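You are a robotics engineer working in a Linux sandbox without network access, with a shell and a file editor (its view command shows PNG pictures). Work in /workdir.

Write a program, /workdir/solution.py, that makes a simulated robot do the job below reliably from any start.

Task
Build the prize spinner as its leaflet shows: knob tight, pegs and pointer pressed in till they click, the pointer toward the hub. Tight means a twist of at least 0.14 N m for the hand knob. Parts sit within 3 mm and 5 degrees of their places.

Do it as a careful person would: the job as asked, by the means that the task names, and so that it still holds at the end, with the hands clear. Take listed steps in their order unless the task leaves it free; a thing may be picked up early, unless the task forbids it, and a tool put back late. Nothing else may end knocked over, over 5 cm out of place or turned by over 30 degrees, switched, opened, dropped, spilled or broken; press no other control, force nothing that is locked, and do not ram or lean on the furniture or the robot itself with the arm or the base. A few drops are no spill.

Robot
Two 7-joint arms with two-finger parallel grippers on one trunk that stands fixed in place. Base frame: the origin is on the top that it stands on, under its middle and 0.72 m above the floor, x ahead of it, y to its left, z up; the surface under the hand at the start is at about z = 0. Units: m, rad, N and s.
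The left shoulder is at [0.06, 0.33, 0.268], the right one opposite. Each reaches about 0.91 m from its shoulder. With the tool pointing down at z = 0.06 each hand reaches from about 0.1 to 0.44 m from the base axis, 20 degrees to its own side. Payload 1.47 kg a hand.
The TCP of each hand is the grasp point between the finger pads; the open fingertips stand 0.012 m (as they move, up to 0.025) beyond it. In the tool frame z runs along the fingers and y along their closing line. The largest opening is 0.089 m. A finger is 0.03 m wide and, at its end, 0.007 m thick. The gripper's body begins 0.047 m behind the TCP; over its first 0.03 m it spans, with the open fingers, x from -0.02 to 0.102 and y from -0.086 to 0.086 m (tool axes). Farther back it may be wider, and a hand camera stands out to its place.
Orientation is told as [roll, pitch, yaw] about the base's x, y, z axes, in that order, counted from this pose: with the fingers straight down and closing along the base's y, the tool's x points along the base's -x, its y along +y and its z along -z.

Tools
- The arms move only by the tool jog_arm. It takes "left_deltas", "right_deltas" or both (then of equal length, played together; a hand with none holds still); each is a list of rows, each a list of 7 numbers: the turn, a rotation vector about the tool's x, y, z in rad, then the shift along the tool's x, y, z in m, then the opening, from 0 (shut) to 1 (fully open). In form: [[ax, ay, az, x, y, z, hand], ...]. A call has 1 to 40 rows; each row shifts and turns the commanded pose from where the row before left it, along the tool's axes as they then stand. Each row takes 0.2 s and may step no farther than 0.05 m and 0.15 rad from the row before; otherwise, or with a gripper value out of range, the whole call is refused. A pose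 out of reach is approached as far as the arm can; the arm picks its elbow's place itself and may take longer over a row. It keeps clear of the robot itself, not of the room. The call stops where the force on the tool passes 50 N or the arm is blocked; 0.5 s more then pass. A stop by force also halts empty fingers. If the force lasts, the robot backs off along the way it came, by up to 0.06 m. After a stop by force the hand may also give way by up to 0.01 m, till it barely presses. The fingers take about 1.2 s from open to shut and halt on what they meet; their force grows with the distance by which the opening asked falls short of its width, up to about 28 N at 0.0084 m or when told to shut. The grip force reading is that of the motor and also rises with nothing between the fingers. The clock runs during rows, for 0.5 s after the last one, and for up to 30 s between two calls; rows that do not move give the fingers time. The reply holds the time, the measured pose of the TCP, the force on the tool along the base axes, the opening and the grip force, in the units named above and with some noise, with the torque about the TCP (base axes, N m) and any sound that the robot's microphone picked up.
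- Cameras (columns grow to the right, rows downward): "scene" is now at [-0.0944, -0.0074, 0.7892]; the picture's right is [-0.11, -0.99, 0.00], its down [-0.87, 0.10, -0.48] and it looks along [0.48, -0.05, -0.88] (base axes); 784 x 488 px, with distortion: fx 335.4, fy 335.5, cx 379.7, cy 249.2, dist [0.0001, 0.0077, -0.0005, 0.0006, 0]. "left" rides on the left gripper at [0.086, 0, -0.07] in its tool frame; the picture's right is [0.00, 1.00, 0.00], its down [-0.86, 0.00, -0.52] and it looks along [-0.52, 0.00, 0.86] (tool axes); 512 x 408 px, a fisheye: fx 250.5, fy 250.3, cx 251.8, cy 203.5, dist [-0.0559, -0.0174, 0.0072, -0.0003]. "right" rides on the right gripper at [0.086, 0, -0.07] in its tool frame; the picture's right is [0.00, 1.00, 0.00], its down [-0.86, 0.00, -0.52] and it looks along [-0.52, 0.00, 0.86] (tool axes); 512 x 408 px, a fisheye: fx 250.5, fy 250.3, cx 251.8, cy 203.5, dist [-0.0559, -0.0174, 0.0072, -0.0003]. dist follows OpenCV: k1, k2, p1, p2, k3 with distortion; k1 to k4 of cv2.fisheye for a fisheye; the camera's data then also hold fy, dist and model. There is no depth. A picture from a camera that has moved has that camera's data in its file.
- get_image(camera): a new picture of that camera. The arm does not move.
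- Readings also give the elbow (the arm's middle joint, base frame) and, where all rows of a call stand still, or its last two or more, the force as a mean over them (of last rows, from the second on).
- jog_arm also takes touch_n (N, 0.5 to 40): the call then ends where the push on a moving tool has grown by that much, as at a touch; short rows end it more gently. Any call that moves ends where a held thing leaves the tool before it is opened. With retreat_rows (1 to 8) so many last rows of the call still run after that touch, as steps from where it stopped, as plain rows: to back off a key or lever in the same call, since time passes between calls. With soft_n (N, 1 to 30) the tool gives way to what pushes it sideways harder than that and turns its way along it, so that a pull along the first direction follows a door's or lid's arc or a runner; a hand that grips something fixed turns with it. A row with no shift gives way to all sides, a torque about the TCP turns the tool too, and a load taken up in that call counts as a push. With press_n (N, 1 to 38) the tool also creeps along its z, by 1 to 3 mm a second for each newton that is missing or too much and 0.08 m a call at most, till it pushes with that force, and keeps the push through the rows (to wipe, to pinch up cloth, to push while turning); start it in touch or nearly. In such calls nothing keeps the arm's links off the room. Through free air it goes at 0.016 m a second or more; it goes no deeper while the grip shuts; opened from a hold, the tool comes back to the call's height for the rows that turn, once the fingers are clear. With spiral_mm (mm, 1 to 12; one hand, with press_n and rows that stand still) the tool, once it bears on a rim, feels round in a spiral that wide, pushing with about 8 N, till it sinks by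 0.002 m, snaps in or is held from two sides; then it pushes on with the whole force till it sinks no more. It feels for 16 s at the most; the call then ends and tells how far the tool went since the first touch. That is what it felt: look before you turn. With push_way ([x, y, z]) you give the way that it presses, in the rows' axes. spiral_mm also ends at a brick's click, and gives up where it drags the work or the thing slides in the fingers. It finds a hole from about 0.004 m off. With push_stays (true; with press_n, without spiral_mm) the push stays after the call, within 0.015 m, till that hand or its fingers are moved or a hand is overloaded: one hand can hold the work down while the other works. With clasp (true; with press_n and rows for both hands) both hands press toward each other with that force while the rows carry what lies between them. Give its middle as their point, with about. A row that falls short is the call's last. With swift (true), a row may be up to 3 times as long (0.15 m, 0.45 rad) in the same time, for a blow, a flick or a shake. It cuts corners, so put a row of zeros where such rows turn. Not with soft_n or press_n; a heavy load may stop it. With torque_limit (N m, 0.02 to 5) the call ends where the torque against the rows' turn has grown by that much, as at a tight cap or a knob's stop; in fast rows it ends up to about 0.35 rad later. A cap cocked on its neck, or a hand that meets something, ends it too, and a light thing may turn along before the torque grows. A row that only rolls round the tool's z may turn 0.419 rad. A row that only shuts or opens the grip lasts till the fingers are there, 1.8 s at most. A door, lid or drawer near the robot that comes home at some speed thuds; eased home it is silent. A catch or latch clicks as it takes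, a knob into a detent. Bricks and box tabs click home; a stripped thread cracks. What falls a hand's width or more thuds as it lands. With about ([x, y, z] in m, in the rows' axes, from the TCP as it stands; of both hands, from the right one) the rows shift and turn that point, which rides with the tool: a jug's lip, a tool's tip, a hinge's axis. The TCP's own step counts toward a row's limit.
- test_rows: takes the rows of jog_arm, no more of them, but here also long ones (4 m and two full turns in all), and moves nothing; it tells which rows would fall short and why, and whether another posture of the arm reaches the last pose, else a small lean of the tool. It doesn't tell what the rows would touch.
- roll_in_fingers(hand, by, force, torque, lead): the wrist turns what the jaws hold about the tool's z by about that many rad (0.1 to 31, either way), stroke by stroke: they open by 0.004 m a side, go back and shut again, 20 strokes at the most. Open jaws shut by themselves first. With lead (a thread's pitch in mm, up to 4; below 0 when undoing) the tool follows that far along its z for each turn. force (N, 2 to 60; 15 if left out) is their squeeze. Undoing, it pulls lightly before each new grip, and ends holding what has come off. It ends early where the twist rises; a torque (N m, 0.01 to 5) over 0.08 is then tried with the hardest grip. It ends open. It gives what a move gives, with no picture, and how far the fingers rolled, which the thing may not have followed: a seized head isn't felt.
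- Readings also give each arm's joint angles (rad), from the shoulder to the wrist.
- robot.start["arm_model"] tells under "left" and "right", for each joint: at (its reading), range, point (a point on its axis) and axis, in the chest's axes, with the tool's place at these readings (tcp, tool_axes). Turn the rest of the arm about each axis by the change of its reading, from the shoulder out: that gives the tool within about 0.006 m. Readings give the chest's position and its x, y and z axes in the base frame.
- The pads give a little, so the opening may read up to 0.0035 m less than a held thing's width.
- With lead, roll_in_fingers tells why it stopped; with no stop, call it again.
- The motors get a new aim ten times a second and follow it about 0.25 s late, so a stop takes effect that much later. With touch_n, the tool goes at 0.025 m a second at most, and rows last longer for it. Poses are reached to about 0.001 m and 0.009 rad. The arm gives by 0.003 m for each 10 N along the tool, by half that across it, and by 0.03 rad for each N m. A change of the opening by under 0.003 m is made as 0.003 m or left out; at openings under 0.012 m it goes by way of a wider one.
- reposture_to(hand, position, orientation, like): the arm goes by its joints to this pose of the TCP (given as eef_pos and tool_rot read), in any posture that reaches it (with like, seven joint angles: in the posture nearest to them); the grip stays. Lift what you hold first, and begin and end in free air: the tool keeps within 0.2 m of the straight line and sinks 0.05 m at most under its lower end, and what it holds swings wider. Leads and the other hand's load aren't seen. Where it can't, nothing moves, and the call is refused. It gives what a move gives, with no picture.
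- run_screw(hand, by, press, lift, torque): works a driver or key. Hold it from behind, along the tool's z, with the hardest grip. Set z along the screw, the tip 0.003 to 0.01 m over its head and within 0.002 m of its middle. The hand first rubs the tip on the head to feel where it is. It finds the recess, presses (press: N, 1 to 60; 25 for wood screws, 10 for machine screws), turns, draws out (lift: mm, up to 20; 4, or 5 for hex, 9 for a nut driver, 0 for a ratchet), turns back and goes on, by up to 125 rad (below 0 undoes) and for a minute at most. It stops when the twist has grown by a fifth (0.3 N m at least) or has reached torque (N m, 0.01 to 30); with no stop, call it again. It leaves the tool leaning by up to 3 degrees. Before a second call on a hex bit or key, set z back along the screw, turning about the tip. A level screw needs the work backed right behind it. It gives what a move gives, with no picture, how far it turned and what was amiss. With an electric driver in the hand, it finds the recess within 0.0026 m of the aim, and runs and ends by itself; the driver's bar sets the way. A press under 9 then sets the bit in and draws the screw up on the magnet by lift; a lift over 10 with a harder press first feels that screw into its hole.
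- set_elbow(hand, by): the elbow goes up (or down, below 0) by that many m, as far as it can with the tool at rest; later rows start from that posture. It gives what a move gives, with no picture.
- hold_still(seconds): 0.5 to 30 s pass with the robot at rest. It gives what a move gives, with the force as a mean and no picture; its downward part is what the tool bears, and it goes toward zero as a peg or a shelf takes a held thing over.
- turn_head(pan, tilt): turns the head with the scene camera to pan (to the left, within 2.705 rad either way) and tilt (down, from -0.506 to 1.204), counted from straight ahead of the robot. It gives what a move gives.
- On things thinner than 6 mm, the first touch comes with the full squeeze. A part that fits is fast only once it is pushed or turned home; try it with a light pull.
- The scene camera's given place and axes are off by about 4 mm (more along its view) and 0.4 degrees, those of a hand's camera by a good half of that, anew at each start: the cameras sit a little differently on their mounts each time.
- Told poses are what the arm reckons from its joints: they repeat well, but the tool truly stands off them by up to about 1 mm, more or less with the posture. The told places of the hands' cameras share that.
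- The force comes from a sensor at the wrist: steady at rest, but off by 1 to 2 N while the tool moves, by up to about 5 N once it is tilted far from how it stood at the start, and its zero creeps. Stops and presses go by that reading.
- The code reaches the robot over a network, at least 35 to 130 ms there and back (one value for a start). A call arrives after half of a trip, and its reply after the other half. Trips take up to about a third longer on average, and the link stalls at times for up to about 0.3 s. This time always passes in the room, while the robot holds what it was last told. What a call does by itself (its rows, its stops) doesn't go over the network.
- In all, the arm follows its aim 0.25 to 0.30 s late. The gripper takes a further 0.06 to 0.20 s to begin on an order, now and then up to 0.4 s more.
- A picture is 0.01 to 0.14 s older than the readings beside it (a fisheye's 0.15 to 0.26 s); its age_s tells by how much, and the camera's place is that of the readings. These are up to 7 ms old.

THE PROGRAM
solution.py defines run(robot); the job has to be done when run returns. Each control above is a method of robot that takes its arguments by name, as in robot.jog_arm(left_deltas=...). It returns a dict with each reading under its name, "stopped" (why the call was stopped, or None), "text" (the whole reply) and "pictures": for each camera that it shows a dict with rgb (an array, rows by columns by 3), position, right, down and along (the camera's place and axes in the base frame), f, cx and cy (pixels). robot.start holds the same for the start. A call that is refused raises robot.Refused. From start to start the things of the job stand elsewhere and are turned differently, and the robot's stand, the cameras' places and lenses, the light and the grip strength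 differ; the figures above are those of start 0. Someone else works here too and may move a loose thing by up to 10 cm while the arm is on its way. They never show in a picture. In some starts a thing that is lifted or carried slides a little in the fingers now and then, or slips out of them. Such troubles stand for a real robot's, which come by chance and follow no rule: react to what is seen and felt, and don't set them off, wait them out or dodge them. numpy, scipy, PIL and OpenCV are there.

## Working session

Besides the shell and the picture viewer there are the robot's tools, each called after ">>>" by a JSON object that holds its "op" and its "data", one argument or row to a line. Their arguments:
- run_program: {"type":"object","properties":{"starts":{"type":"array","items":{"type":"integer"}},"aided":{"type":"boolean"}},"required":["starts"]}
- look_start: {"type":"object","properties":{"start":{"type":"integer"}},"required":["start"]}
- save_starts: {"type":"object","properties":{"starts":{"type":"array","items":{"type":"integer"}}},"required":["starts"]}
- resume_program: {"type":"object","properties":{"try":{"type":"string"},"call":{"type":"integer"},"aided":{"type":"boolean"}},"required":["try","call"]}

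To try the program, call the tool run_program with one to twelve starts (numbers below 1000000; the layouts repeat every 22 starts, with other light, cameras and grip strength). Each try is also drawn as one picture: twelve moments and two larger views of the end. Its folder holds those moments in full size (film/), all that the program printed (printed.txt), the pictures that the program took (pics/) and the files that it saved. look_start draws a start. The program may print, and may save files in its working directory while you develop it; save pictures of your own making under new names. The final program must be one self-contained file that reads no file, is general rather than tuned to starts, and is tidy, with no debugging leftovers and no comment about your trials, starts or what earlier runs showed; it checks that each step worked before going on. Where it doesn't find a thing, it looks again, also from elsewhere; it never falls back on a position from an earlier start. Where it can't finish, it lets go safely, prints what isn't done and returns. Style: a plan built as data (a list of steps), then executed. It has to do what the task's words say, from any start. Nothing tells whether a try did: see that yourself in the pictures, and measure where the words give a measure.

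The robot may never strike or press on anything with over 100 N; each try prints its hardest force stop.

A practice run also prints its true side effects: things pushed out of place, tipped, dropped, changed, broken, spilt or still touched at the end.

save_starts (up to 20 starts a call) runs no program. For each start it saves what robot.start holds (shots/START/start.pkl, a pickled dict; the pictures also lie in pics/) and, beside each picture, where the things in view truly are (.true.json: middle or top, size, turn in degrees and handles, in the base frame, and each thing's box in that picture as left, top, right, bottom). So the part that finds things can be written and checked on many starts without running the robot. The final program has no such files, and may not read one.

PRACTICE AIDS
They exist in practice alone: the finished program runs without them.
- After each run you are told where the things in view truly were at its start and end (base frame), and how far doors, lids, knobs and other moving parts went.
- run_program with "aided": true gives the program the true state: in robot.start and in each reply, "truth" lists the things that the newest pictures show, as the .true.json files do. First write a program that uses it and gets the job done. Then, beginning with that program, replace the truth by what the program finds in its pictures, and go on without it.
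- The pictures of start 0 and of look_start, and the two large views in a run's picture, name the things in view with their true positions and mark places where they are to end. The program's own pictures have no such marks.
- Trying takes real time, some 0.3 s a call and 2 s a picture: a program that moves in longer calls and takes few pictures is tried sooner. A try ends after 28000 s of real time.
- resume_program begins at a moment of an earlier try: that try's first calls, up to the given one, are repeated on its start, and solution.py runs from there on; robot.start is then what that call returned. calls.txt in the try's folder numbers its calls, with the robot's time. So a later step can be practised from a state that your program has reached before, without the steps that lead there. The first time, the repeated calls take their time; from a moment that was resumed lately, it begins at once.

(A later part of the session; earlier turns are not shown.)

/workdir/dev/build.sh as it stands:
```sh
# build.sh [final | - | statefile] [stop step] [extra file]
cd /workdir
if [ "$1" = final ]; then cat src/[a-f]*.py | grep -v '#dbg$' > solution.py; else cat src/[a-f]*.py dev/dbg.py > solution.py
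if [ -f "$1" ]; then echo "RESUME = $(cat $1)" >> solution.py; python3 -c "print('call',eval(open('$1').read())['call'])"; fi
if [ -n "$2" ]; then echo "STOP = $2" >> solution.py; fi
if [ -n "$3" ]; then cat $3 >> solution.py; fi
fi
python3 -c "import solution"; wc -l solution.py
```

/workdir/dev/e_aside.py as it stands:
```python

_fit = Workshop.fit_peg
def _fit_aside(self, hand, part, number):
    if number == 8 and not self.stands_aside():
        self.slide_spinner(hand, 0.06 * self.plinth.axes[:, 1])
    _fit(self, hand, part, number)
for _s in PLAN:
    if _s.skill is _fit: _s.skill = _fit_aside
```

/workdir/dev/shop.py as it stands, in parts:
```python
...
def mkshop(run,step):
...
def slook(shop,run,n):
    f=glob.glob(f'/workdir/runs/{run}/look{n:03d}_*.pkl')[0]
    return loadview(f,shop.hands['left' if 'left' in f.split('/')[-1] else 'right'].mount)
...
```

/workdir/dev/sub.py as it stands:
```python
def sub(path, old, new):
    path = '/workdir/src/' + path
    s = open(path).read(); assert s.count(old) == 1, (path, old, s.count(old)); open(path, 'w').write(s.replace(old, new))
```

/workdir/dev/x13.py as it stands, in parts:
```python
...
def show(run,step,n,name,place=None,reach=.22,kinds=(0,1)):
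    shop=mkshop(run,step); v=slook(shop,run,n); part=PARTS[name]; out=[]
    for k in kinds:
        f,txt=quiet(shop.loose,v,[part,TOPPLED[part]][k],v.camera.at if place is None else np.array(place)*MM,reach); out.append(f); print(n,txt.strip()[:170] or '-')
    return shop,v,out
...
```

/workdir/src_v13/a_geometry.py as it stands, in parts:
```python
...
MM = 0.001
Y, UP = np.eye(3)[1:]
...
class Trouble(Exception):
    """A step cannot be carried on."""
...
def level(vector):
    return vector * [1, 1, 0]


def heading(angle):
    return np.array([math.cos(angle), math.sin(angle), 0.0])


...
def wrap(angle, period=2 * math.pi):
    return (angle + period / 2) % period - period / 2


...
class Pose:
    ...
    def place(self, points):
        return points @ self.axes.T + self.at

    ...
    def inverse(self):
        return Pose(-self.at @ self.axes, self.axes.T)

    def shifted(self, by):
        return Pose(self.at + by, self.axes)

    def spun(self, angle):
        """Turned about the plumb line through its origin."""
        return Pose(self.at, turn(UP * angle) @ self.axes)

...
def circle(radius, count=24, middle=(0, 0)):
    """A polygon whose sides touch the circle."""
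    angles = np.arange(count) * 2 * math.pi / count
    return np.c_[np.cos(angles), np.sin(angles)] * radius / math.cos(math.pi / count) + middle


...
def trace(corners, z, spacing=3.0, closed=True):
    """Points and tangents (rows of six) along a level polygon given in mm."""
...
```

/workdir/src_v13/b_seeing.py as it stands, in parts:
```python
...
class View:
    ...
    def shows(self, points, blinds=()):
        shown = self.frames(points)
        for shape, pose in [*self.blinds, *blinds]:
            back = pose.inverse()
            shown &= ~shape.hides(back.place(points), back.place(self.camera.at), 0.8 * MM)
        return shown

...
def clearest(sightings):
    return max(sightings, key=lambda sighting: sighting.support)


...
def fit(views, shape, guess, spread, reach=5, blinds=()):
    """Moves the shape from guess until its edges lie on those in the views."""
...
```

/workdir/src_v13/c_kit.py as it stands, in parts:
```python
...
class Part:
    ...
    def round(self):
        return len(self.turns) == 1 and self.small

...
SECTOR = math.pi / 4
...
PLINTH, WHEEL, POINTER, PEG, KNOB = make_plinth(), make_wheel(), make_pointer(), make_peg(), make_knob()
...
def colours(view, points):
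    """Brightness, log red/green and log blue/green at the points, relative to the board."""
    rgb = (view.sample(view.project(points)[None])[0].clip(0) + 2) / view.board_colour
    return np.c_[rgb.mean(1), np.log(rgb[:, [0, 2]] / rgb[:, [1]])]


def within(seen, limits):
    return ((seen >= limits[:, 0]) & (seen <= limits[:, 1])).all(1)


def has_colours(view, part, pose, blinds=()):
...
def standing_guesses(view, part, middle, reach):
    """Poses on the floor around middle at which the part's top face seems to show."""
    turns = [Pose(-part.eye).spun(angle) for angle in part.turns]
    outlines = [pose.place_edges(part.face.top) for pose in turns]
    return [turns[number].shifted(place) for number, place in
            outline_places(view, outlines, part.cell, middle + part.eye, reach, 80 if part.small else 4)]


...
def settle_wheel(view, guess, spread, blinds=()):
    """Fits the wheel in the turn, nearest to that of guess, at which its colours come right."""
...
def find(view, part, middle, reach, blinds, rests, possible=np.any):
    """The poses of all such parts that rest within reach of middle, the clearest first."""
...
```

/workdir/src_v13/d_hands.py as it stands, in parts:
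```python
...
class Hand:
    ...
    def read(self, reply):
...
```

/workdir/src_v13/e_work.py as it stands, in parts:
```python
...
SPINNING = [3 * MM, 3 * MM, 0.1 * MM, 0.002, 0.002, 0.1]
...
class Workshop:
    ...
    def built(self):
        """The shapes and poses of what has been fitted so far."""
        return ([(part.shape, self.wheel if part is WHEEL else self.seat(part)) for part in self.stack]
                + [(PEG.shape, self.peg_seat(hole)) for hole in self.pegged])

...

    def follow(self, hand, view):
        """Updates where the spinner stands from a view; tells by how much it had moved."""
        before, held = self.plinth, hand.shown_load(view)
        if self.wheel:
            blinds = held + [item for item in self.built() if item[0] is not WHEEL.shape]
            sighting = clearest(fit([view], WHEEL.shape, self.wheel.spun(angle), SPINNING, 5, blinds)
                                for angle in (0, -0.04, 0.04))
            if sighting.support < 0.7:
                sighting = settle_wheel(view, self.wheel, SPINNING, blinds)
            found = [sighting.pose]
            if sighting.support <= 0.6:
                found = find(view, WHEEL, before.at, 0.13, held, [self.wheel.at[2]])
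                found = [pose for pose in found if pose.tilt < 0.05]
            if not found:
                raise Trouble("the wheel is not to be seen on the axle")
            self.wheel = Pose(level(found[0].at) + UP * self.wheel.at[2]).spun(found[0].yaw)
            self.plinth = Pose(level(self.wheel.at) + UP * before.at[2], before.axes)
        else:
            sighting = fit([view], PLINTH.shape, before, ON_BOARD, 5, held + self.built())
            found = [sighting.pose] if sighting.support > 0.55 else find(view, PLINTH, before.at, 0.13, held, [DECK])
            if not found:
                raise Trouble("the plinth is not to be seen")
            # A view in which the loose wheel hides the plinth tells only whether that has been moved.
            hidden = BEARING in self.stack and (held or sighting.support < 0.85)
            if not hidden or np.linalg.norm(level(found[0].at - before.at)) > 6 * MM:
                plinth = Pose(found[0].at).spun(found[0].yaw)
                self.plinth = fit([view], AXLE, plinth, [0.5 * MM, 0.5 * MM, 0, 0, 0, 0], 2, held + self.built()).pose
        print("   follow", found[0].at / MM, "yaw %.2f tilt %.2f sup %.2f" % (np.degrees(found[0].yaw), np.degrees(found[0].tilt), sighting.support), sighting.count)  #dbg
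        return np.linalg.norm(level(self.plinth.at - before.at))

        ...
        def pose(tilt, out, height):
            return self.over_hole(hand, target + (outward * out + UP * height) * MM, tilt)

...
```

```bash
cd /workdir && grep -n 'def check_seated' -A26 src/e_work.py; python3 - <<'E'
exec(open('/workdir/dev/sub.py').read())
sub('e_work.py', '''            blinds = held + [item for item in self.built() if item[0] is not WHEEL.shape]
            sighting = clearest(fit([view], WHEEL.shape, self.wheel.spun(angle), SPINNING, 5, blinds)
                                for angle in (0, -0.04, 0.04))
            if sighting.support < 0.7:
                sighting = settle_wheel(view, self.wheel, SPINNING, blinds)
            found = [sighting.pose]
            if sighting.support <= 0.6:
                found = find(view, WHEEL, before.at, 0.13, held, [self.wheel.at[2]])
                found = [pose for pose in found if pose.tilt < 0.05]
            if not found:
                raise Trouble("the wheel is not to be seen on the axle")
            self.wheel = Pose(level(found[0].at) + UP * self.wheel.at[2]).spun(found[0].yaw)
''', '''            sighting = self.track_wheel(view, held)
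            found = [sighting.pose]  #dbg
            if sighting.support <= 0.6:
                raise Trouble("the wheel is not to be seen on the axle")
            self.wheel = Pose(level(sighting.pose.at) + UP * self.wheel.at[2]).spun(sighting.pose.yaw)
''')
sub('e_work.py', '''    def follow(self, hand, view):
''', '''    def track_wheel(self, view, held):
        """Sights the wheel on its axle: about where it was, or else turned or moved with all that it carries."""
        def blinds(wheel):
            moved = wheel @ self.wheel.inverse()
            return held + [(shape, moved @ pose) for shape, pose in self.built() if shape is not WHEEL.shape]

        def seek(guess):
            rough = settle_wheel(view, guess, SPINNING, blinds(guess))
            return fit([view], WHEEL.shape, rough.pose, SPINNING, 3, blinds(rough.pose)) if rough.count else rough

        sighting = clearest(fit([view], WHEEL.shape, self.wheel.spun(angle), SPINNING, 5, blinds(self.wheel))
                            for angle in (0, -0.04, 0.04))
        if sighting.support >= 0.7:
            return sighting
        places = [self.wheel.at] + [pose.at for pose in standing_guesses(view, WHEEL, self.wheel.at, 0.13)]
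        sightings = [seek(Pose(place, self.wheel.axes).spun(angle)) for place in places for angle in (0, 0.065)]
        return max(sightings, key=lambda sighting: sighting.support * (sighting.count >= 40))

    def follow(self, hand, view):
''')
E
cat > /tmp/t2.py <<'E'
import sys,re,time,io,contextlib
exec(open('/workdir/dev/shop.py').read())
rng=np.random.default_rng(int(sys.argv[1]))
def cases(run):
    txt=open(f'/workdir/runs/{run}/printed.txt').read()
    steps=re.findall(r'== (.*) \(call \d+, look (\d+)',txt)
    for k,(name,look) in enumerate(steps):
        if name=='check the pegs' or name=='look the spinner over': yield k,int(look),'over'
        if name.startswith('turn the wheel on after peg') and name[-1] in '147': yield k+1,int(look),'crank'
        if name=='set up the right camera': yield k+1,int(look)+3,'bare'
bad=n=0
for run in sorted(glob.glob('/workdir/runs/083_start*'))[int(sys.argv[1])::2]:
    run=run.split('/')[-1]
    for step,look,kind in cases(run):
        shop=mkshop(run,step); v=slook(shop,run,look)
        s0=shop.track_wheel(v,[]); true=s0.pose; out=[]
        w0,p0=shop.wheel,shop.plinth
        for r in (0.003,0.008,0.03,0.09):
            d=heading(rng.uniform(0,6.28))*r; a=rng.uniform(-1.1,1.1)
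            shop.wheel=w0.shifted(d).spun(a); shop.plinth=p0.shifted(d)
            t=time.time(); s=shop.track_wheel(v,[]); t=time.time()-t
            e=np.linalg.norm(level(s.pose.at-true.at))/MM; ea=np.degrees(wrap(s.pose.yaw-true.yaw))
            ok=s.support>0.6 and e<0.7 and abs(ea)<0.6; n+=1; bad+=not ok
            out.append('%.2f'%s.support if ok else '[BAD r%.0f a%.0f: %.2f e%.1f %.1f n%d]'%(r/MM,np.degrees(a),s.support,e,ea,s.count))
        print(run[-4:],kind,step,'%.2f n%d'%(s0.support,s0.count),*out,'t%.1f'%t)
print('bad',bad,'of',n)
E
(timeout 550 python3 /tmp/t2.py 0 > /tmp/o0.txt 2>&1 & timeout 550 python3 /tmp/t2.py 1 > /tmp/o1.txt 2>&1; wait); cat /tmp/o0.txt /tmp/o1.txt | cut -c1-200
```

```text
575:    def check_seated(self, hand, part):
576-        """Makes sure that the part is on its seat, looking at it aslant from up to three sides."""
577-        for twist in (1.35, 0.6, 2.3):
578-            over = level(self.plinth.at) + UP * (CLEAR_HEIGHT + FINGERTIP)
579-            hand.rise()
580-            hand.travel(Pose(over, downward(hand.outward(over) + twist)))
581-            if self.looks_seated(hand, part):
582-                hand.lost_at = None
583-                return
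584-        self.unstack(hand, part)
585-
586-    def start_thread(self, hand, part):
587-        """Turns the held knob onto the thread until it holds against a light pull, and lets go."""
588-        hand.tare()
589-        if hand.feel_to(hand.aim.shifted(UP * -0.008), 2.5):
590-            raise Trouble(f"the {part.name} missed the axle")
591-        print("  knob touch", (hand.carried.at - self.plinth.at) / MM, hand.force)  #dbg
592-        hand.jog([hand.aim.spun(-0.1 * n) for n in range(1, 8)], press_n=4)
593-        print("  knob start", (hand.carried.at - self.plinth.at) / MM, hand.force, hand.torque)  #dbg
594-        if not hand.tug(4 * MM):
595-            self.put_back(hand)
596-            raise Trouble(f"the {part.name} has not caught the thread")
597-        hand.release(0.008)
598-
599-    def screw_on(self, hand, part):
600-        """Starts the knob on the thread and turns it tight."""
601-        if part not in self.stack:
1034 bare 6 0.96 n244 0.96 0.96 0.96 0.96 t1.3
1034 crank 10 0.89 n132 0.89 0.89 0.89 0.89 t1.3
1034 crank 16 0.89 n113 0.81 0.89 0.89 [BAD r90 a19: 0.00 e90.0 18.6 n0] t1.2
1034 crank 22 0.83 n96 [BAD r3 a-15: 0.72 e0.3 -18.0 n117] [BAD r8 a61: 0.00 e8.0 60.6 n0] [BAD r30 a19: 0.00 e30.0 19.0 n0] [BAD r90 a-14: 0.00 e90.0 -14.0 n0] t1.5
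1034 over 24 0.93 n122 [BAD r3 a28: 0.00 e3.1 27.9 n0] [BAD r8 a-24: 0.00 e7.7 -23.9 n0] 0.93 0.93 t1.5
1034 over 27 0.92 n123 [BAD r3 a-22: 0.00 e2.5 -22.2 n0] [BAD r8 a-20: 0.00 e7.5 -20.2 n0] 0.92 [BAD r90 a16: 0.00 e90.3 15.8 n0] t1.6
1036 bare 6 0.95 n244 [BAD r3 a42: 0.95 e0.0 45.0 n244] 0.95 0.95 0.95 t1.3
1036 crank 10 0.88 n129 0.88 0.88 0.88 0.88 t1.3
1036 crank 16 0.89 n114 [BAD r3 a22: 0.00 e3.0 21.7 n0] [BAD r8 a56: 0.00 e8.0 55.7 n0] 0.88 [BAD r90 a54: 0.00 e90.0 53.8 n0] t1.4
1036 crank 22 0.85 n95 0.85 0.85 [BAD r30 a62: 0.00 e30.0 62.4 n0] 0.85 t1.6
1036 over 24 0.90 n122 0.89 0.90 0.90 0.90 t1.5
1036 over 27 0.90 n121 [BAD r3 a29: 0.00 e2.5 29.1 n0] [BAD r8 a59: 0.00 e8.0 59.2 n0] 0.91 0.92 t1.6
1038 bare 6 0.97 n245 0.97 0.97 0.97 0.96 t1.1
1038 crank 10 0.85 n128 0.82 0.85 0.85 0.85 t1.1
1038 crank 16 0.87 n111 [BAD r3 a-61: 0.74 e0.3 -63.1 n102] 0.88 0.87 0.87 t1.3
1038 crank 22 0.85 n96 0.84 0.84 [BAD r30 a-33: 0.00 e30.0 -32.6 n0] [BAD r90 a-35: 0.00 e90.0 -34.6 n0] t1.4
1038 over 24 0.89 n122 0.89 0.89 0.89 0.89 t1.4
1038 over 27 0.91 n121 [BAD r3 a16: 0.00 e3.5 15.9 n0] [BAD r8 a-16: 0.00 e7.6 -16.5 n0] 0.92 0.91 t1.5
1040 bare 6 0.96 n244 [BAD r3 a52: 0.96 e0.0 45.0 n244] 0.96 0.96 0.96 t1.1
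1040 crank 10 0.91 n135 0.91 0.91 0.91 0.91 t1.3
1040 crank 16 0.92 n118 0.92 [BAD r8 a60: 0.00 e8.0 60.1 n0] [BAD r30 a-24: 0.00 e30.0 -24.1 n0] 0.92 t1.3
1040 crank 22 0.91 n98 0.89 [BAD r8 a62: 0.00 e8.0 62.4 n0] 0.91 0.92 t1.6
1040 over 24 0.89 n123 0.89 0.89 0.89 [BAD r90 a21: 0.00 e89.5 21.5 n0] t1.5
1040 over 27 0.91 n123 [BAD r3 a-42: 0.77 e0.0 -45.0 n142] 0.91 0.91 0.91 t1.5
1042 bare 6 0.96 n245 [BAD r3 a-52: 0.96 e0.0 -45.0 n245] 0.96 0.96 0.96 t1.1
1042 crank 10 0.92 n138 0.93 0.93 0.92 0.93 t1.1
1042 crank 16 0.87 n112 0.87 0.87 0.87 0.87 t1.2
1042 crank 22 0.90 n97 0.86 [BAD r8 a34: 0.71 e0.2 -4.7 n94] 0.90 0.90 t1.4
1042 over 24 0.91 n123 [BAD r3 a17: 0.00 e2.6 16.9 n0] 0.92 [BAD r30 a-23: 0.00 e29.9 -23.0 n0] 0.91 t1.6
1042 over 27 0.92 n123 0.92 0.92 0.92 [BAD r90 a62: 0.00 e89.9 61.5 n0] t1.5
1044 bare 6 0.97 n244 0.97 0.97 0.97 0.97 t1.1
1044 crank 10 0.93 n138 [BAD r3 a42: 0.85 e0.0 45.0 n141] 0.93 0.93 0.93 t1.0
1044 crank 16 0.91 n119 [BAD r3 a-52: 0.79 e0.1 -45.0 n131] 0.91 [BAD r30 a-22: 0.00 e30.0 -22.4 n0] [BAD r90 a-35: 0.00 e90.0 -34.6 n0] t1.4
1044 crank 22 0.81 n96 [BAD r3 a-10: 0.71 e0.4 -9.1 n92] 0.81 [BAD r30 a-63: 0.00 e30.0 -63.0 n0] 0.83 t1.5
1044 over 24 0.90 n124 [BAD r3 a26: 0.00 e3.3 25.9 n0] [BAD r8 a61: 0.00 e7.5 61.0 n0] 0.90 [BAD r90 a60: 0.00 e89.8 60.0 n0] t1.5
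1044 over 27 0.90 n123 0.90 0.90 [BAD r30 a25: 0.00 e30.3 25.8 n0] 0.90 t1.5
bad 43 of 144
1035 bare 6 0.95 n245 0.95 0.95 0.95 0.95 t1.2
1035 crank 10 0.94 n140 0.94 0.94 0.94 0.94 t1.1
1035 crank 16 0.92 n119 0.92 0.92 0.92 0.92 t1.2
1035 crank 22 0.86 n100 [BAD r3 a28: 0.75 e0.4 26.9 n102] [BAD r8 a-28: 0.00 e8.0 -28.1 n0] [BAD r30 a59: 0.00 e30.0 59.2 n0] 0.87 t1.3
1035 over 24 0.90 n123 0.90 0.90 0.90 0.90 t1.6
1035 over 27 0.93 n121 [BAD r3 a44: 0.88 e0.0 45.0 n119] 0.93 0.93 0.93 t1.7
1037 bare 6 0.97 n245 [BAD r3 a40: 0.98 e0.0 45.0 n245] 0.97 0.97 0.97 t1.2
1037 crank 10 0.94 n134 [BAD r3 a46: 0.87 e0.0 45.0 n136] 0.94 0.94 0.94 t1.2
1037 crank 16 0.90 n113 [BAD r3 a-27: 0.76 e0.3 -26.1 n117] 0.90 0.90 0.90 t1.4
1037 crank 22 0.91 n100 0.91 0.91 0.91 0.91 t1.6
1037 over 24 0.92 n123 0.91 0.92 0.91 0.92 t1.5
1037 over 27 0.91 n122 0.91 0.92 [BAD r30 a-62: 0.00 e30.3 -62.3 n0] 0.91 t1.6
1039 bare 6 0.97 n244 0.97 0.97 0.97 0.97 t1.4
1039 crank 10 0.94 n131 0.94 0.94 0.94 0.94 t1.3
1039 crank 16 0.83 n114 0.83 0.83 0.83 0.83 t1.3
1039 crank 22 0.80 n101 [BAD r3 a43: 0.78 e0.1 43.0 n99] [BAD r8 a-17: 0.80 e0.1 -19.7 n94] [BAD r30 a-17: 0.00 e29.6 -14.6 n0] [BAD r90 a-37: 0.00 e89.7 -35.3 n0] t1.3
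1039 over 24 0.92 n123 0.92 0.92 0.92 0.92 t1.5
1039 over 27 0.93 n122 0.93 0.93 0.93 0.93 t1.6
1041 bare 6 0.97 n245 0.97 0.97 0.97 0.97 t1.2
1041 crank 10 0.92 n139 [BAD r3 a44: 0.85 e0.0 45.0 n140] 0.92 0.92 0.92 t1.2
1041 crank 16 0.86 n114 0.87 0.87 0.86 0.87 t1.3
1041 crank 22 0.84 n98 [BAD r3 a62: 0.00 e3.0 61.6 n0] [BAD r8 a-18: 0.00 e8.0 -17.7 n0] 0.84 0.84 t1.2
1041 over 24 0.88 n124 0.77 0.88 0.88 0.88 t1.5
1041 over 27 0.90 n125 0.91 [BAD r8 a-30: 0.00 e8.9 -29.9 n0] [BAD r30 a13: 0.00 e29.6 13.4 n0] [BAD r90 a16: 0.00 e89.2 16.5 n0] t1.5
1043 bare 6 0.95 n244 0.95 0.95 0.95 0.95 t1.3
1043 crank 10 0.90 n138 0.90 0.90 0.90 0.90 t1.1
1043 crank 16 0.81 n109 0.81 0.81 0.81 0.81 t1.0
1043 crank 22 0.71 n97 0.72 0.71 0.71 0.72 t1.3
1043 over 24 0.88 n123 [BAD r3 a27: 0.00 e2.8 27.2 n0] 0.88 0.88 0.88 t1.5
1043 over 27 0.90 n123 0.90 0.90 0.90 0.90 t1.4
1045 bare 6 0.93 n244 0.94 0.94 0.94 0.94 t1.2
1045 crank 10 0.83 n124 0.83 0.83 0.83 0.83 t1.2
1045 crank 16 0.85 n104 0.85 0.85 0.85 0.85 t1.3
1045 crank 22 0.82 n95 0.82 [BAD r8 a58: 0.00 e8.0 58.4 n0] [BAD r30 a-20: 0.00 e30.0 -20.4 n0] [BAD r90 a-14: 0.00 e90.0 -14.3 n0] t1.3
1045 over 24 0.91 n122 [BAD r3 a47: 0.74 e0.1 44.9 n151] 0.91 [BAD r30 a15: 0.00 e28.8 15.5 n0] 0.91 t1.4
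1045 over 27 0.87 n119 0.87 0.87 0.87 0.87 t1.6
bad 24 of 144
```

```bash
cd /workdir && sed -n 60,98p src/c_kit.py; grep -n 'settle_wheel' src/*.py; grep -n 'def looks_seated' -A22 src/e_work.py
```

```text
        """Its pose with these axes on the floor at point, which the place for the fingers lies over."""
        return Pose(point - level(axes[:, 2]) * self.grip_height - UP * (self.shape.rims @ axes[2]).min(), axes)

    def attitudes(self, ways, tilts):
        """Its axes when it is tilted these ways by these angles, and rolled about itself."""
        return [turn(UP * way) @ turn(Y * tilt) @ turn(UP * roll)
                for tilt in tilts for way in (ways if 0 < tilt < 3 else ways[:1]) for roll in self.turns[::4]]


def swatch(corners, z, brightness, red, blue):
    """A colour relative to the board: ranges of brightness, log red/green and log blue/green."""
    return trace(corners, z, 100)[:, :3], np.array([brightness, red, blue])


def ring(name, radius, height, grip_height, rests, *colour):
    body = Prism(circle(radius), 0, height)
    shape = Shape([body], [trace(circle(4.1, 12), height)])
    face = swatch(circle(0.7 * radius, 12), height, *colour)
    return Part(name, shape, body, (face,), rests=rests, clarity=0.65,
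                height=height * MM, width=2 * radius * MM, grip_height=grip_height * MM, bored=True)


SECTOR = math.pi / 4
HOLES = np.array([0.080 * heading((k + 0.5) * SECTOR) + 0.009 * UP for k in range(8)])
SOCKET = np.array([0.113, 0.0, 0.0])


def make_wheel():
    disc, hub = Prism(circle(95, 72), 0, 9, 8), Prism(circle(17.8), 9, 26.6)
    marks = [trace(circle(4.25, 12), 26.6)]
    for hole in HOLES[:, :2] / MM:
        marks.append(trace(circle(3.5, 10, hole), 9))
        marks += [trace(np.outer(span, unit(hole)), 9, 4, False) for span in ((42, 74), (86, 92))]
    teal, red = ((0.4, 1.2), (-1.5, -0.45), (0.1, 0.7)), ((0.35, 1.2), (0.35, 1.3), (-0.1, 0.6))
    spots = np.array([heading(a)[:2] * r for a in (-0.25, 0.25, math.pi - 0.25, math.pi + 0.25) for r in (62, 88)])
    swatches = tuple((np.c_[points, np.full(len(points), 9)] * MM, np.array(colour))
                     for points, colour in ((spots, teal), (spots[:, ::-1], red)))
    return Part("wheel", Shape([hub], marks, [disc]), disc, swatches, rests=(BOARD,), clarity=0.65,
                height=0.0266, width=0.035, grip_height=0.012, cell=2.5 * MM)
src/c_kit.py:271:def settle_wheel(view, guess, spread, blinds=()):
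src/c_kit.py:296:    found = [settle_wheel(view, pose, ON_BOARD, blinds) for pose in standing_guesses(view, WHEEL, middle, reach)]
src/c_kit.py:300:        found += [settle_wheel(view, rim.pose, FREE, blinds) for rim in rims if rim.support > 0.6]
src/e_work.py:183:            rough = settle_wheel(view, guess, SPINNING, blinds(guess))
570:    def looks_seated(self, hand, part):
571-        """Whether a new view shows the part on its seat; clearly so, if it got there by slipping."""
572-        view = hand.look()
573-        try:
574-            self.follow(hand, view)
575-        except Trouble:
576-            return False
577-        if part is WHEEL:
578-            sighting = fit([view], part.shape, self.wheel, FREE)
579-        else:
580-            blinds = [(PLINTH.shape, self.plinth)]
581-            sighting = fit([view], part.shape, self.seat(part), [0.2 * MM, 0.2 * MM, 3 * MM, 0, 0, 0], 3, blinds)
582-        print("  seated", part.name, (sighting.pose.at - self.seat(part).at) / MM, sighting.support)  #dbg
583-        clear = sighting.support > (0.35 if hand.lost_at is None else 0.48)
584-        return clear and sighting.pose.at[2] < self.seat(part).at[2] + 3 * MM
585-
586-    def check_seated(self, hand, part):
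587-        """Makes sure that the part is on its seat, looking at it aslant from up to three sides."""
588-        for twist in (1.35, 0.6, 2.3):
589-            over = level(self.plinth.at) + UP * (CLEAR_HEIGHT + FINGERTIP)
590-            hand.rise()
591-            hand.travel(Pose(over, downward(hand.outward(over) + twist)))
592-            if self.looks_seated(hand, part):
```

```bash
cd /workdir && python3 - <<'E'
exec(open('/workdir/dev/sub.py').read())
sub('c_kit.py', '''def settle_wheel(view, guess, spread, blinds=()):
''', '''def wheel_turn(view, pose, blinds):
    """The least turn of the wheel from pose that brings its teal and red sectors to where they show."""
    spots = np.concatenate([trace(circle(radius, 240), 9, 100)[:, :3] for radius in (48, 68, 88)])
    seen = colours(view, pose.place(spots))
    clear = view.shows(pose.place(spots), blinds) & (seen[:, 0] > 0.35)
    teal, red = (within(seen[clear], limits) for _, limits in WHEEL.swatches)
    turns = np.radians(sorted(range(-90, 90), key=abs))
    sectors = np.round((np.arctan2(spots[clear, 1], spots[clear, 0]) - turns[:, None]) / SECTOR) % 4
    return turns[(((sectors == 0) != teal).sum(1) + ((sectors == 2) != red).sum(1)).argmin()]


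def settle_wheel(view, guess, spread, blinds=()):
''')
E
grep -n 'def trace' -A14 src/a_geometry.py
cat > /tmp/t3.py <<'E'
import sys,re,time
exec(open('/workdir/dev/shop.py').read())
res=[]
runs=[r.split('/')[-1] for r in sorted(glob.glob('/workdir/runs/083_start*')+glob.glob('/workdir/runs/074_start*'))][int(sys.argv[1])::2]
for run in runs:
    txt=open(f'/workdir/runs/{run}/printed.txt').read()
    steps=re.findall(r'== (.*) \(call \d+, look (\d+)',txt); errs=[]
    for k,(name,look) in enumerate(steps[:-1]):
        if k<6: continue
        shop=mkshop(run,k+1 if name.startswith('turn') else k)
        for n in range(int(look),int(steps[k+1][1])):
            v=slook(shop,run,n)
            if np.linalg.norm(level(v.tool.at-shop.wheel.at))>0.125: continue
            bl=[i for i in shop.built() if i[0] is not WHEEL.shape]
            s=clearest(fit([v],WHEEL.shape,shop.wheel.spun(a),SPINNING,5,bl) for a in (0,-.04,.04))
            if s.support<0.7: continue
            t=time.time(); e=np.degrees(wheel_turn(v,s.pose,bl)); t=time.time()-t
            errs.append(e)
            if abs(e)>2.5: print('  ',run,name,n,'err %.0f sup %.2f n%d'%(e,s.support,s.count))
    print(run,len(errs),'mean %.2f sd %.2f max %.0f t%.3f'%(np.mean(errs),np.std(errs),np.abs(errs).max(),t),flush=True)
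E
(timeout 550 python3 /tmp/t3.py 0 > /tmp/o0.txt 2>&1 & timeout 550 python3 /tmp/t3.py 1 > /tmp/o1.txt 2>&1; wait); cat /tmp/o0.txt /tmp/o1.txt | cut -c1-200 | head -120
```

```text
123:def trace(corners, z, spacing=3.0, closed=True):
124-    """Points and tangents (rows of six) along a level polygon given in mm."""
125-    corners = np.c_[corners, np.full(len(corners), z)]
126-    ends = np.roll(corners, -1, 0) if closed else corners[1:]
127-    rows = []
128-    for a, b in zip(corners, ends):
129-        count = max(1, round(np.linalg.norm(b - a) / spacing))
130-        rows += [np.r_[(a + (b - a) * (i + 0.5) / count) * MM, unit(b - a)] for i in range(count)]
131-    return np.array(rows)
132-
133-
134-class Prism:
135-    """An upright convex solid; its corners (anticlockwise) and heights are in mm."""
136-
137-    def __init__(self, corners, low, high, spacing=3.0, domed=False):
074_start1012 40 mean 0.00 sd 0.00 max 0 t0.018
074_start1014 34 mean 0.00 sd 0.00 max 0 t0.023
074_start1016 31 mean 0.03 sd 0.18 max 1 t0.016
074_start1018 38 mean -0.03 sd 0.28 max 1 t0.015
074_start1020 31 mean 0.00 sd 0.00 max 0 t0.016
074_start1022 44 mean 0.00 sd 0.00 max 0 t0.024
083_start1034 34 mean 0.00 sd 0.00 max 0 t0.018
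083_start1036 31 mean 0.00 sd 0.00 max 0 t0.017
083_start1038 30 mean 0.00 sd 0.00 max 0 t0.017
083_start1040 36 mean 0.00 sd 0.00 max 0 t0.017
083_start1042 34 mean 0.00 sd 0.00 max 0 t0.015
083_start1044 37 mean 0.00 sd 0.00 max 0 t0.018
074_start1013 31 mean 0.00 sd 0.00 max 0 t0.017
074_start1015 38 mean 0.00 sd 0.00 max 0 t0.017
074_start1017 33 mean 0.03 sd 0.17 max 1 t0.015
074_start1019 38 mean 0.00 sd 0.00 max 0 t0.017
   074_start1021 turn the wheel on after peg 7 105 err 63 sup 0.71 n112
   074_start1021 turn the wheel on after peg 7 106 err 66 sup 0.76 n102
   074_start1021 turn the wheel on after peg 7 108 err -63 sup 0.76 n115
   074_start1021 turn the wheel on after peg 8 116 err -64 sup 0.84 n93
   074_start1021 turn the wheel on after peg 8 117 err 70 sup 0.75 n100
   074_start1021 turn the wheel on after peg 8 118 err 72 sup 0.82 n95
   074_start1021 turn the wheel on after peg 8 119 err 27 sup 0.76 n103
   074_start1021 turn the wheel on after peg 8 120 err 25 sup 0.86 n92
074_start1021 50 mean 3.92 sd 23.26 max 72 t0.016
074_start1023 35 mean 0.00 sd 0.00 max 0 t0.017
083_start1035 37 mean 0.00 sd 0.00 max 0 t0.017
083_start1037 36 mean 0.00 sd 0.00 max 0 t0.017
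   083_start1039 press in peg 7 105 err 19 sup 0.71 n43
   083_start1039 turn the wheel on after peg 7 108 err -19 sup 0.80 n101
   083_start1039 turn the wheel on after peg 7 111 err -90 sup 0.85 n102
   083_start1039 turn the wheel on after peg 7 112 err -90 sup 0.85 n93
   083_start1039 turn the wheel on after peg 7 114 err -27 sup 0.74 n123
   083_start1039 turn the wheel on after peg 8 123 err -45 sup 0.83 n92
   083_start1039 turn the wheel on after peg 8 124 err -45 sup 0.98 n80
   083_start1039 turn the wheel on after peg 8 125 err -90 sup 0.88 n92
   083_start1039 turn the wheel on after peg 8 126 err -90 sup 0.94 n80
   083_start1039 turn the wheel on after peg 8 127 err 45 sup 0.88 n93
   083_start1039 turn the wheel on after peg 8 128 err 45 sup 0.93 n80
083_start1039 47 mean -8.23 sd 28.72 max 90 t0.018
083_start1041 35 mean 0.00 sd 0.00 max 0 t0.016
083_start1043 37 mean 0.00 sd 0.00 max 0 t0.018
083_start1045 30 mean 0.00 sd 0.26 max 1 t0.018
```

```bash
cd /workdir && python3 - <<'E'
import re
s=open('src/e_work.py').read()
a=s.index("    def track_wheel"); b=s.index("    def follow(")
s=s[:a]+'''    def track_wheel(self, view, held):
        """Sights the wheel on its axle: about where it was, or else moved with all that it carries."""
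        def blinds(wheel):
            moved = wheel @ self.wheel.inverse()
            return held + [(shape, moved @ pose) for shape, pose in self.built() if shape is not WHEEL.shape]

        def sight(place):
            guess = Pose(place, self.wheel.axes)
            guess = guess.spun(wheel_turn(view, guess, blinds(guess)))
            return clearest(fit([view], WHEEL.shape, guess.spun(angle), SPINNING, 5, blinds(guess))
                            for angle in (0, -0.04, 0.04))

        near = sight(self.wheel.at)
        if near.support >= 0.8:
            return near
        others = [sight(pose.at) for pose in standing_guesses(view, WHEEL, self.wheel.at, 0.13)]
        return clearest([near, *(other for other in others if has_colours(view, WHEEL, other.pose, held))])

'''+s[b:]
open('src/e_work.py','w').write(s)
E
(timeout 550 python3 /tmp/t2.py 0 > /tmp/o0.txt 2>&1 & timeout 550 python3 /tmp/t2.py 1 > /tmp/o1.txt 2>&1; wait); cat /tmp/o0.txt /tmp/o1.txt | grep -E 'BAD|bad|Error' | cut -c1-200; head -8 /tmp/o0.txt; K='.' D='^$' python3 dev/sum.py runs/083_start1039 | awk '/== press in peg 7/{p=1} /== check the pegs/{p=0} p' | grep -v -E 'found|grasp|foot|gripped|centred' | cut -c1-150
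```

```text
1034 crank 16 0.89 n113 0.89 [BAD r8 a-10: 0.44 e8.8 -7.1 n78] [BAD r30 a-47: 0.40 e30.7 -1.6 n106] [BAD r90 a19: 0.31 e89.8 96.2 n94] t0.3
1036 crank 16 0.89 n114 0.88 [BAD r8 a56: 0.46 e7.2 -0.8 n90] [BAD r30 a-50: 0.42 e30.1 -5.0 n67] [BAD r90 a54: 0.43 e90.2 83.1 n66] t0.3
1038 crank 16 0.87 n111 0.87 [BAD r8 a2: 0.45 e7.9 0.3 n99] [BAD r30 a-55: 0.40 e28.8 17.0 n130] [BAD r90 a-55: 0.30 e90.1 -97.9 n144] t0.3
1040 crank 16 0.92 n118 0.89 [BAD r8 a60: 0.52 e7.4 5.1 n103] [BAD r30 a-24: 0.30 e29.8 17.5 n92] [BAD r90 a46: 0.33 e90.8 52.4 n46] t0.4
1044 crank 16 0.91 n119 0.91 [BAD r8 a36: 0.39 e9.0 1.7 n101] [BAD r30 a-22: 0.34 e30.1 15.9 n95] [BAD r90 a-35: 0.31 e91.3 39.0 n161] t0.4
bad 15 of 144
bad 0 of 144
1034 bare 6 0.96 n244 0.96 0.96 0.96 0.96 t0.4
1034 crank 10 0.89 n132 0.89 0.89 0.89 0.89 t0.3
1034 crank 16 0.89 n113 0.89 [BAD r8 a-10: 0.44 e8.8 -7.1 n78] [BAD r30 a-47: 0.40 e30.7 -1.6 n106] [BAD r90 a19: 0.31 e89.8 96.2 n94] t0.3
1034 crank 22 0.83 n96 0.83 0.84 0.83 0.84 t0.4
1034 over 24 0.93 n122 0.89 0.93 0.94 0.93 t0.4
1034 over 27 0.92 n123 0.90 0.90 0.87 0.93 t0.4
1036 bare 6 0.95 n244 0.95 0.95 0.95 0.95 t0.3
1036 crank 10 0.88 n129 0.87 0.87 0.87 0.87 t0.4
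== press in peg 7 (call 677, look 98, t 1076)
 hold peg [0.22 -0.00 0.04] [0. 0.16 0.] sup 0.91 44 tw 0.15
 follow [278.73 -74.77 60.36] yaw -42.31 tilt 0.04 sup 0.92 38
 rim [0.10 -0.05 0.01] sup 1.00 24
 try 0 aim 0.57 at 0.39 out 0.08 F 1.9 | 66.3/4.1 66.2/3.9 66.2/5.8 <slope 0.07>
 hold peg [0.29 -0.00 0.05] [-0. 1.02 -0.] sup 0.89 45 tw -0.18
 follow [278.21 -74.77 60.37] yaw -37.90 tilt 0.03 sup 0.88 42
 rim [0.10 -0.04 0.01] sup 1.00 22
 try 1 aim 0.39 at 0.77 out 0.60 F 2.2 | 66.2/4.3 66.0/6.2 <slope 0.08>
 hold peg [0.53 -0.00 0.09] [-0. 1.81 -0.] sup 0.87 45 tw -0.33
 follow [278.49 -74.97 60.35] yaw -33.66 tilt 0.01 sup 0.84 44
 rim [0.04 0.04 0.00] sup 1.00 22
 try 2 aim 0.60 at 0.96 out 0.69 F 1.9 | 66.2/3.9 66.0/5.7 66.1/5.9 <slope 0.05>
 hold peg [0.67 -0.00 0.10] [-0. 2.68 -0.] sup 0.80 46 tw -0.60
 follow [278.28 -74.83 60.36] yaw -31.04 tilt 0.03 sup 0.90 43
 rim [0.08 0.01 0.00] sup 1.00 24
 try 3 aim 0.84 at 0.55 out 0.98 F 1.1 | 66.2/1.5 66.0/3.5 65.8/5.7 65.7/7.4 <slope 0.08>
 hold peg [0.29 -0. 0.03] [-0. 0.75 0.] sup 0.83 48 tw -0.06
 follow [278.21 -74.53 60.37] yaw -25.29 tilt 0.04 sup 0.88 48
 rim [0.15 0.02 0.00] sup 1.00 24
 try 4 aim 0.08 at 0.63 out -0.40 F -0.1 | 66.0/1.6 66.0/3.4 65.8/5.4 <slope 0.05>
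 hold peg [0.48 0. 0.04] [-0. 1.94 -0.] sup 0.82 49 tw -0.44
 follow [277.44 -75.32 60.36] yaw -21.93 tilt 0.06 sup 0.91 44
 rim [0.19 -0.02 0.00] sup 1.00 24
 try 5 aim 1.05 at 0.73 out 0.28 F 1.5 | 66.0/3.4 66.0/3.3 65.8/5.8 65.7/7.1 <slope 0.10>
 hold peg [0.17 0. 0.00] [-0. 0.92 -0.] sup 0.79 49 tw -0.27
 follow [277.58 -75.44 60.37] yaw -16.34 tilt 0.02 sup 0.74 58
 rim [0.18 -0.01 0.00] sup 1.00 24
 try 6 aim 0.41 at 0.27 out 0.11 F 1.0 | 65.7/2.1 65.1/3.4 64.7/4.1 64.4/6.0 63.7/7.0 <slope 0.40> 63.5/7.6 61.9/8.7 61.4/9.4 60.9/12.4 SNAP w57.4/4.8
== turn the wheel on after peg 7 (call 763, look 108, t 1186)
 follow [278.15 -74.76 60.30] yaw -17.96 tilt 0.02 sup 0.91 81
 follow [278.74 -75.25 60.29] yaw 38.15 tilt 0.04 sup 0.89 94
 follow [278.65 -74.68 60.28] yaw 38.20 tilt 0.04 sup 0.82 80
 follow [278.35 -75.23 60.30] yaw 94.68 tilt 0.02 sup 0.91 93
 follow [278.53 -74.56 60.32] yaw 94.60 tilt 0.03 sup 0.94 81
 follow [278.57 -75.07 60.28] yaw 150.83 tilt 0.05 sup 0.89 104
 follow [278.05 -74.76 60.33] yaw 150.86 tilt 0.05 sup 0.92 90
 follow [278.24 -75.34 60.32] yaw -176.18 tilt 0.07 sup 0.88 102
== press in peg 8 (call 800, look 116, t 1239)
 hold peg [0.38 -0. 0.08] [0. -0.17 0.] sup 0.88 41 tw 0.47
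 follow [278.57 -74.88 60.35] yaw -176.32 tilt 0.01 sup 0.85 39
 rim [0.07 0.00 0.01] sup 1.00 24
 try 0 aim 0.53 at 0.87 out -0.76 F 0.5 | 66.4/1.3 66.1/2.8 65.9/5.0 65.4/6.0 64.7/5.9 63.9/7.7 <slope 0.43> 63.6/8.4 62.4/8.9 61.8/10.7 SNAP w58.2/2.
== turn the wheel on after peg 8 (call 835, look 122, t 1297)
 follow [278.06 -75.61 60.30] yaw -177.18 tilt 0.03 sup 0.94 79
 follow [277.94 -75.88 60.30] yaw 138.41 tilt 0.02 sup 0.82 93
 follow [277.33 -75.68 60.31] yaw 138.33 tilt 0.04 sup 0.98 80
 follow [278.27 -75.98 60.29] yaw 93.29 tilt 0.01 sup 0.86 91
 follow [277.48 -75.82 60.32] yaw 93.37 tilt 0.03 sup 0.94 80
 follow [278.14 -75.71 60.30] yaw 48.30 tilt 0.02 sup 0.89 93
 follow [277.55 -75.87 60.31] yaw 48.38 tilt 0.03 sup 0.93 80
 follow [277.96 -75.81 60.29] yaw 3.22 tilt 0.03 sup 0.88 93
```

```bash
cd /workdir && sh dev/build.sh runs/083_start1037/state22.txt 99 dev/e_aside.py
```

```text
call 568
2090 solution.py
```

>>> {"op": "resume_program", "data": {
  "try": "083_start1037",
  "call": 568
}}

```text
start 1037: the program ran to its end; ended at 1137 s after 142 calls; force stops 0; side effects: none; picture: runs/088_start1037/film.png
truly, at the start (base frame, m): spinner plinth middle [0.299, -0.072, 0.055], turned -91.0 degrees; axle collar middle [0.229, 0.334, 0.019], turned -91.0 degrees; thrust bearing middle [0.228, 0.259, 0.017], turned -91.0 degrees; thick washer middle [0.359, -0.391, 0.022], turned -91.0 degrees; painted wheel middle [0.402, 0.28, 0.026], turned -91.0 degrees; wheel peg middle [0.217, -0.216, 0.029], turned -1.0 degrees; wheel peg middle [0.216, -0.274, 0.029], turned -1.0 degrees; wheel peg middle [0.215, -0.332, 0.029], turned -1.0 degrees; wheel peg middle [0.214, -0.39, 0.029], turned -1.0 degrees; wheel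 peg middle [0.277, -0.217, 0.029], turned -1.0 degrees; wheel peg middle [0.276, -0.275, 0.029], turned -1.0 degrees; wheel peg middle [0.275, -0.333, 0.029], turned -1.0 degrees; wheel peg middle [0.274, -0.391, 0.029], turned -1.0 degrees; hand knob middle [0.36, -0.313, 0.023], turned -1.0 degrees; wheel pointer middle [0.36, -0.233, 0.046], turned -91.0 degrees; spinner board middle [0.339, -0.023, 0.013], turned -91.0 degrees
truly, at the end (base frame, m): spinner plinth middle [0.302, -0.073, 0.055], turned -92.0 degrees; thick washer middle [0.278, -0.072, 0.088], turned -148.0 degrees; painted wheel middle [0.278, -0.072, 0.072], turned -93.0 degrees; wheel peg middle [0.251, 0.004, 0.076], turned -144.0 degrees; wheel peg middle [0.243, -0.144, 0.076], turned 16.0 degrees; wheel peg middle [0.202, -0.099, 0.076], turned -22.0 degrees; wheel peg middle [0.351, -0.107, 0.076], turned 140.0 degrees; wheel peg middle [0.354, -0.045, 0.075], turned 127.0 degrees; wheel peg middle [0.312, 0.0, 0.075], turned -159.0 degrees; wheel peg middle [0.305, -0.148, 0.076], turned 67.0 degrees; wheel peg middle [0.205, -0.038, 0.075], turned -41.0 degrees; hand knob middle [0.277, -0.072, 0.102], turned 95.0 degrees; wheel pointer middle [0.384, -0.076, 0.056], turned -91.0 degrees; spinner board middle [0.339, -0.023, 0.013], turned -91.0 degrees; leaflet middle [0.632, 0.22, 0.133], turned -90.0 degrees; leaflet middle [0.632, -0.22, 0.133], turned -90.0 degrees
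```

```bash
cd /workdir && K='.' D='^$' python3 dev/sum.py runs/088_start1037 | grep -v -E 'found|grasp|foot|gripped|centred|survey' | cut -c1-150; sh dev/build.sh final && python3 dev/lint.py; cp solution.py final_v14.py; rm -rf src_v14; cp -r src src_v14; diff final_v13.py solution.py; python3 -m pyflakes solution.py 2>/dev/null; awk 'length>120' solution.py | wc -l
```

```text
== press in peg 8 (call 0, look 0, t 932)
 follow [273.19 -71.97 60.39] yaw -46.67 tilt 0.02 sup 0.93 133
 plinth yaw -1.38
   > <slide None [-0.19 57.07 -0.52] [0.2 -5.3 -0.6] 0.03>
 resync right [-0.8 -0.5 1.6] [0.00 -0.00 0.] [0. -0.5 -0.6]
 follow [276.52 -19.25 60.40] yaw -66.65 tilt 0.03 sup 0.94 131
 plinth yaw -10.01
 hold peg [-0.06 -0. -0.01] [-0. -0.01 0.] sup 0.86 38 tw -0.06
 follow [276.90 -19.07 60.45] yaw -66.84 tilt 0.06 sup 0.97 39
 rim [0.19 -0.12 0.03] sup 1.00 24
 try 0 aim 0.23 at 0.33 out 0.98 F 3.6 | 66.2/6.5 <slope 0.07>
 hold peg [0.24 0.00 0.04] [0. 0.88 -0.] sup 0.81 38 tw -0.17
 follow [277.33 -19.14 60.42] yaw -65.29 tilt 0.04 sup 0.91 40
 rim [0.04 0.01 0.00] sup 1.00 24
 try 1 aim 0.04 at -0.21 out -1.26 F 1.3 | 66.1/3.1 65.9/3.2 65.8/4.8 65.1/6.0 64.3/6.4 63.8/8.5 <slope 0.40> 63.0/7.9 61.6/10.5 w59.8/4.5 SNAP 59.2/7
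== turn the wheel on after peg 8 (call 55, look 9, t 1018)
 follow [276.45 -18.87 60.39] yaw -10.59 tilt 0.05 sup 0.91 86
== have the spinner in its place (call 59, look 10, t 1024)
 follow [277.15 -19.18 60.41] yaw -10.55 tilt 0.01 sup 0.95 123
 plinth yaw -10.17
   > <slide None [0.44 -54.21 0.27] [-0.7 5.4 -0.3] 0.03>
 follow [276.65 -72.77 60.41] yaw -11.80 tilt 0.05 sup 0.92 120
 plinth yaw -2.04
== check the pegs (call 71, look 12, t 1043)
 follow [276.77 -72.74 60.41] yaw -11.80 tilt 0.03 sup 0.93 123
 plinth yaw -2.09
 follow [276.60 -72.02 60.38] yaw -11.80 tilt 0.02 sup 0.90 81
 follow [277.18 -72.01 60.40] yaw -3.03 tilt 0.03 sup 0.88 92
== press in the pointer (call 82, look 15, t 1056)
 follow [276.73 -72.14 60.41] yaw -3.08 tilt 0.07 sup 0.96 71
 gauge -0.48
 hold pointer [1.12 -0.52 0.00] [-0.20 -0.02 0.55] sup 0.73 0.76 | 0.71 shift 0.5
 hold pointer [-0.38 -0.19 -0.00] [-0.23 -0.21 0.19] sup 0.79 0.79 | 0.77 shift 0.0
 socket [277.14 -71.89 37.42] -2.09 1.0 28
   > #0(0.4,0.1)-1.4/0.6 #0(0.1,-0.1)-2.4/-0.2 #0(0.2,0.)-3.5/-0.3 32.6/0.1 30.4/-0.2 29.3/-0.1 27.0/-0.1 26.6/1.5 26.5/4.6 26.8/8.6 91.0/-0.5 89.6/-0
== leave the spinner in its place (call 138, look 22, t 1130)
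== look the spinner over (call 138, look 22, t 1130)
 follow [277.49 -72.34 60.41] yaw -2.98 tilt 0.04 sup 0.95 122
 plinth yaw -2.21
 pointer [-0.57 -0.46 0.] 0.90 92
== clear the hand away (call 141, look 23, t 1134)
The spinner is built.
1973 solution.py
once: ['run', '__matmul__']
undefined set()
['print(f"{name}: {trouble}")', 'print("Not done: " + "; ".join(left.name for left in PLAN[number:]))', 'print("The spinner is built.")']
647a648,658
> def wheel_turn(view, pose, blinds):
>     """The least turn of the wheel from pose that brings its teal and red sectors to where they show."""
>     spots = np.concatenate([trace(circle(radius, 240), 9, 100)[:, :3] for radius in (48, 68, 88)])
>     seen = colours(view, pose.place(spots))
>     clear = view.shows(pose.place(spots), blinds) & (seen[:, 0] > 0.35)
>     teal, red = (within(seen[clear], limits) for _, limits in WHEEL.swatches)
>     turns = np.radians(sorted(range(-90, 90), key=abs))
>     sectors = np.round((np.arctan2(spots[clear, 1], spots[clear, 0]) - turns[:, None]) / SECTOR) % 4
>     return turns[(((sectors == 0) != teal).sum(1) + ((sectors == 2) != red).sum(1)).argmin()]
> 
> 
1189a1201,1218
>     def track_wheel(self, view, held):
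>         """Sights the wheel on its axle: about where it was, or else moved with all that it carries."""
>         def blinds(wheel):
>             moved = wheel @ self.wheel.inverse()
>             return held + [(shape, moved @ pose) for shape, pose in self.built() if shape is not WHEEL.shape]
> 
>         def sight(place):
>             guess = Pose(place, self.wheel.axes)
>             guess = guess.spun(wheel_turn(view, guess, blinds(guess)))
>             return clearest(fit([view], WHEEL.shape, guess.spun(angle), SPINNING, 5, blinds(guess))
>                             for angle in (0, -0.04, 0.04))
> 
>         near = sight(self.wheel.at)
>         if near.support >= 0.8:
>             return near
>         others = [sight(pose.at) for pose in standing_guesses(view, WHEEL, self.wheel.at, 0.13)]
>         return clearest([near, *(other for other in others if has_colours(view, WHEEL, other.pose, held))])
> 
1194,1199c1223
<             blinds = held + [item for item in self.built() if item[0] is not WHEEL.shape]
<             sighting = clearest(fit([view], WHEEL.shape, self.wheel.spun(angle), SPINNING, 5, blinds)
<                                 for angle in (0, -0.04, 0.04))
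<             if sighting.support < 0.7:
<                 sighting = settle_wheel(view, self.wheel, SPINNING, blinds)
<             found = [sighting.pose]
---
>             sighting = self.track_wheel(view, held)
1201,1203d1224
<                 found = find(view, WHEEL, before.at, 0.13, held, [self.wheel.at[2]])
<                 found = [pose for pose in found if pose.tilt < 0.05]
<             if not found:
1205c1226
<             self.wheel = Pose(level(found[0].at) + UP * self.wheel.at[2]).spun(found[0].yaw)
---
>             self.wheel = Pose(level(sighting.pose.at) + UP * self.wheel.at[2]).spun(sighting.pose.yaw)
0
```

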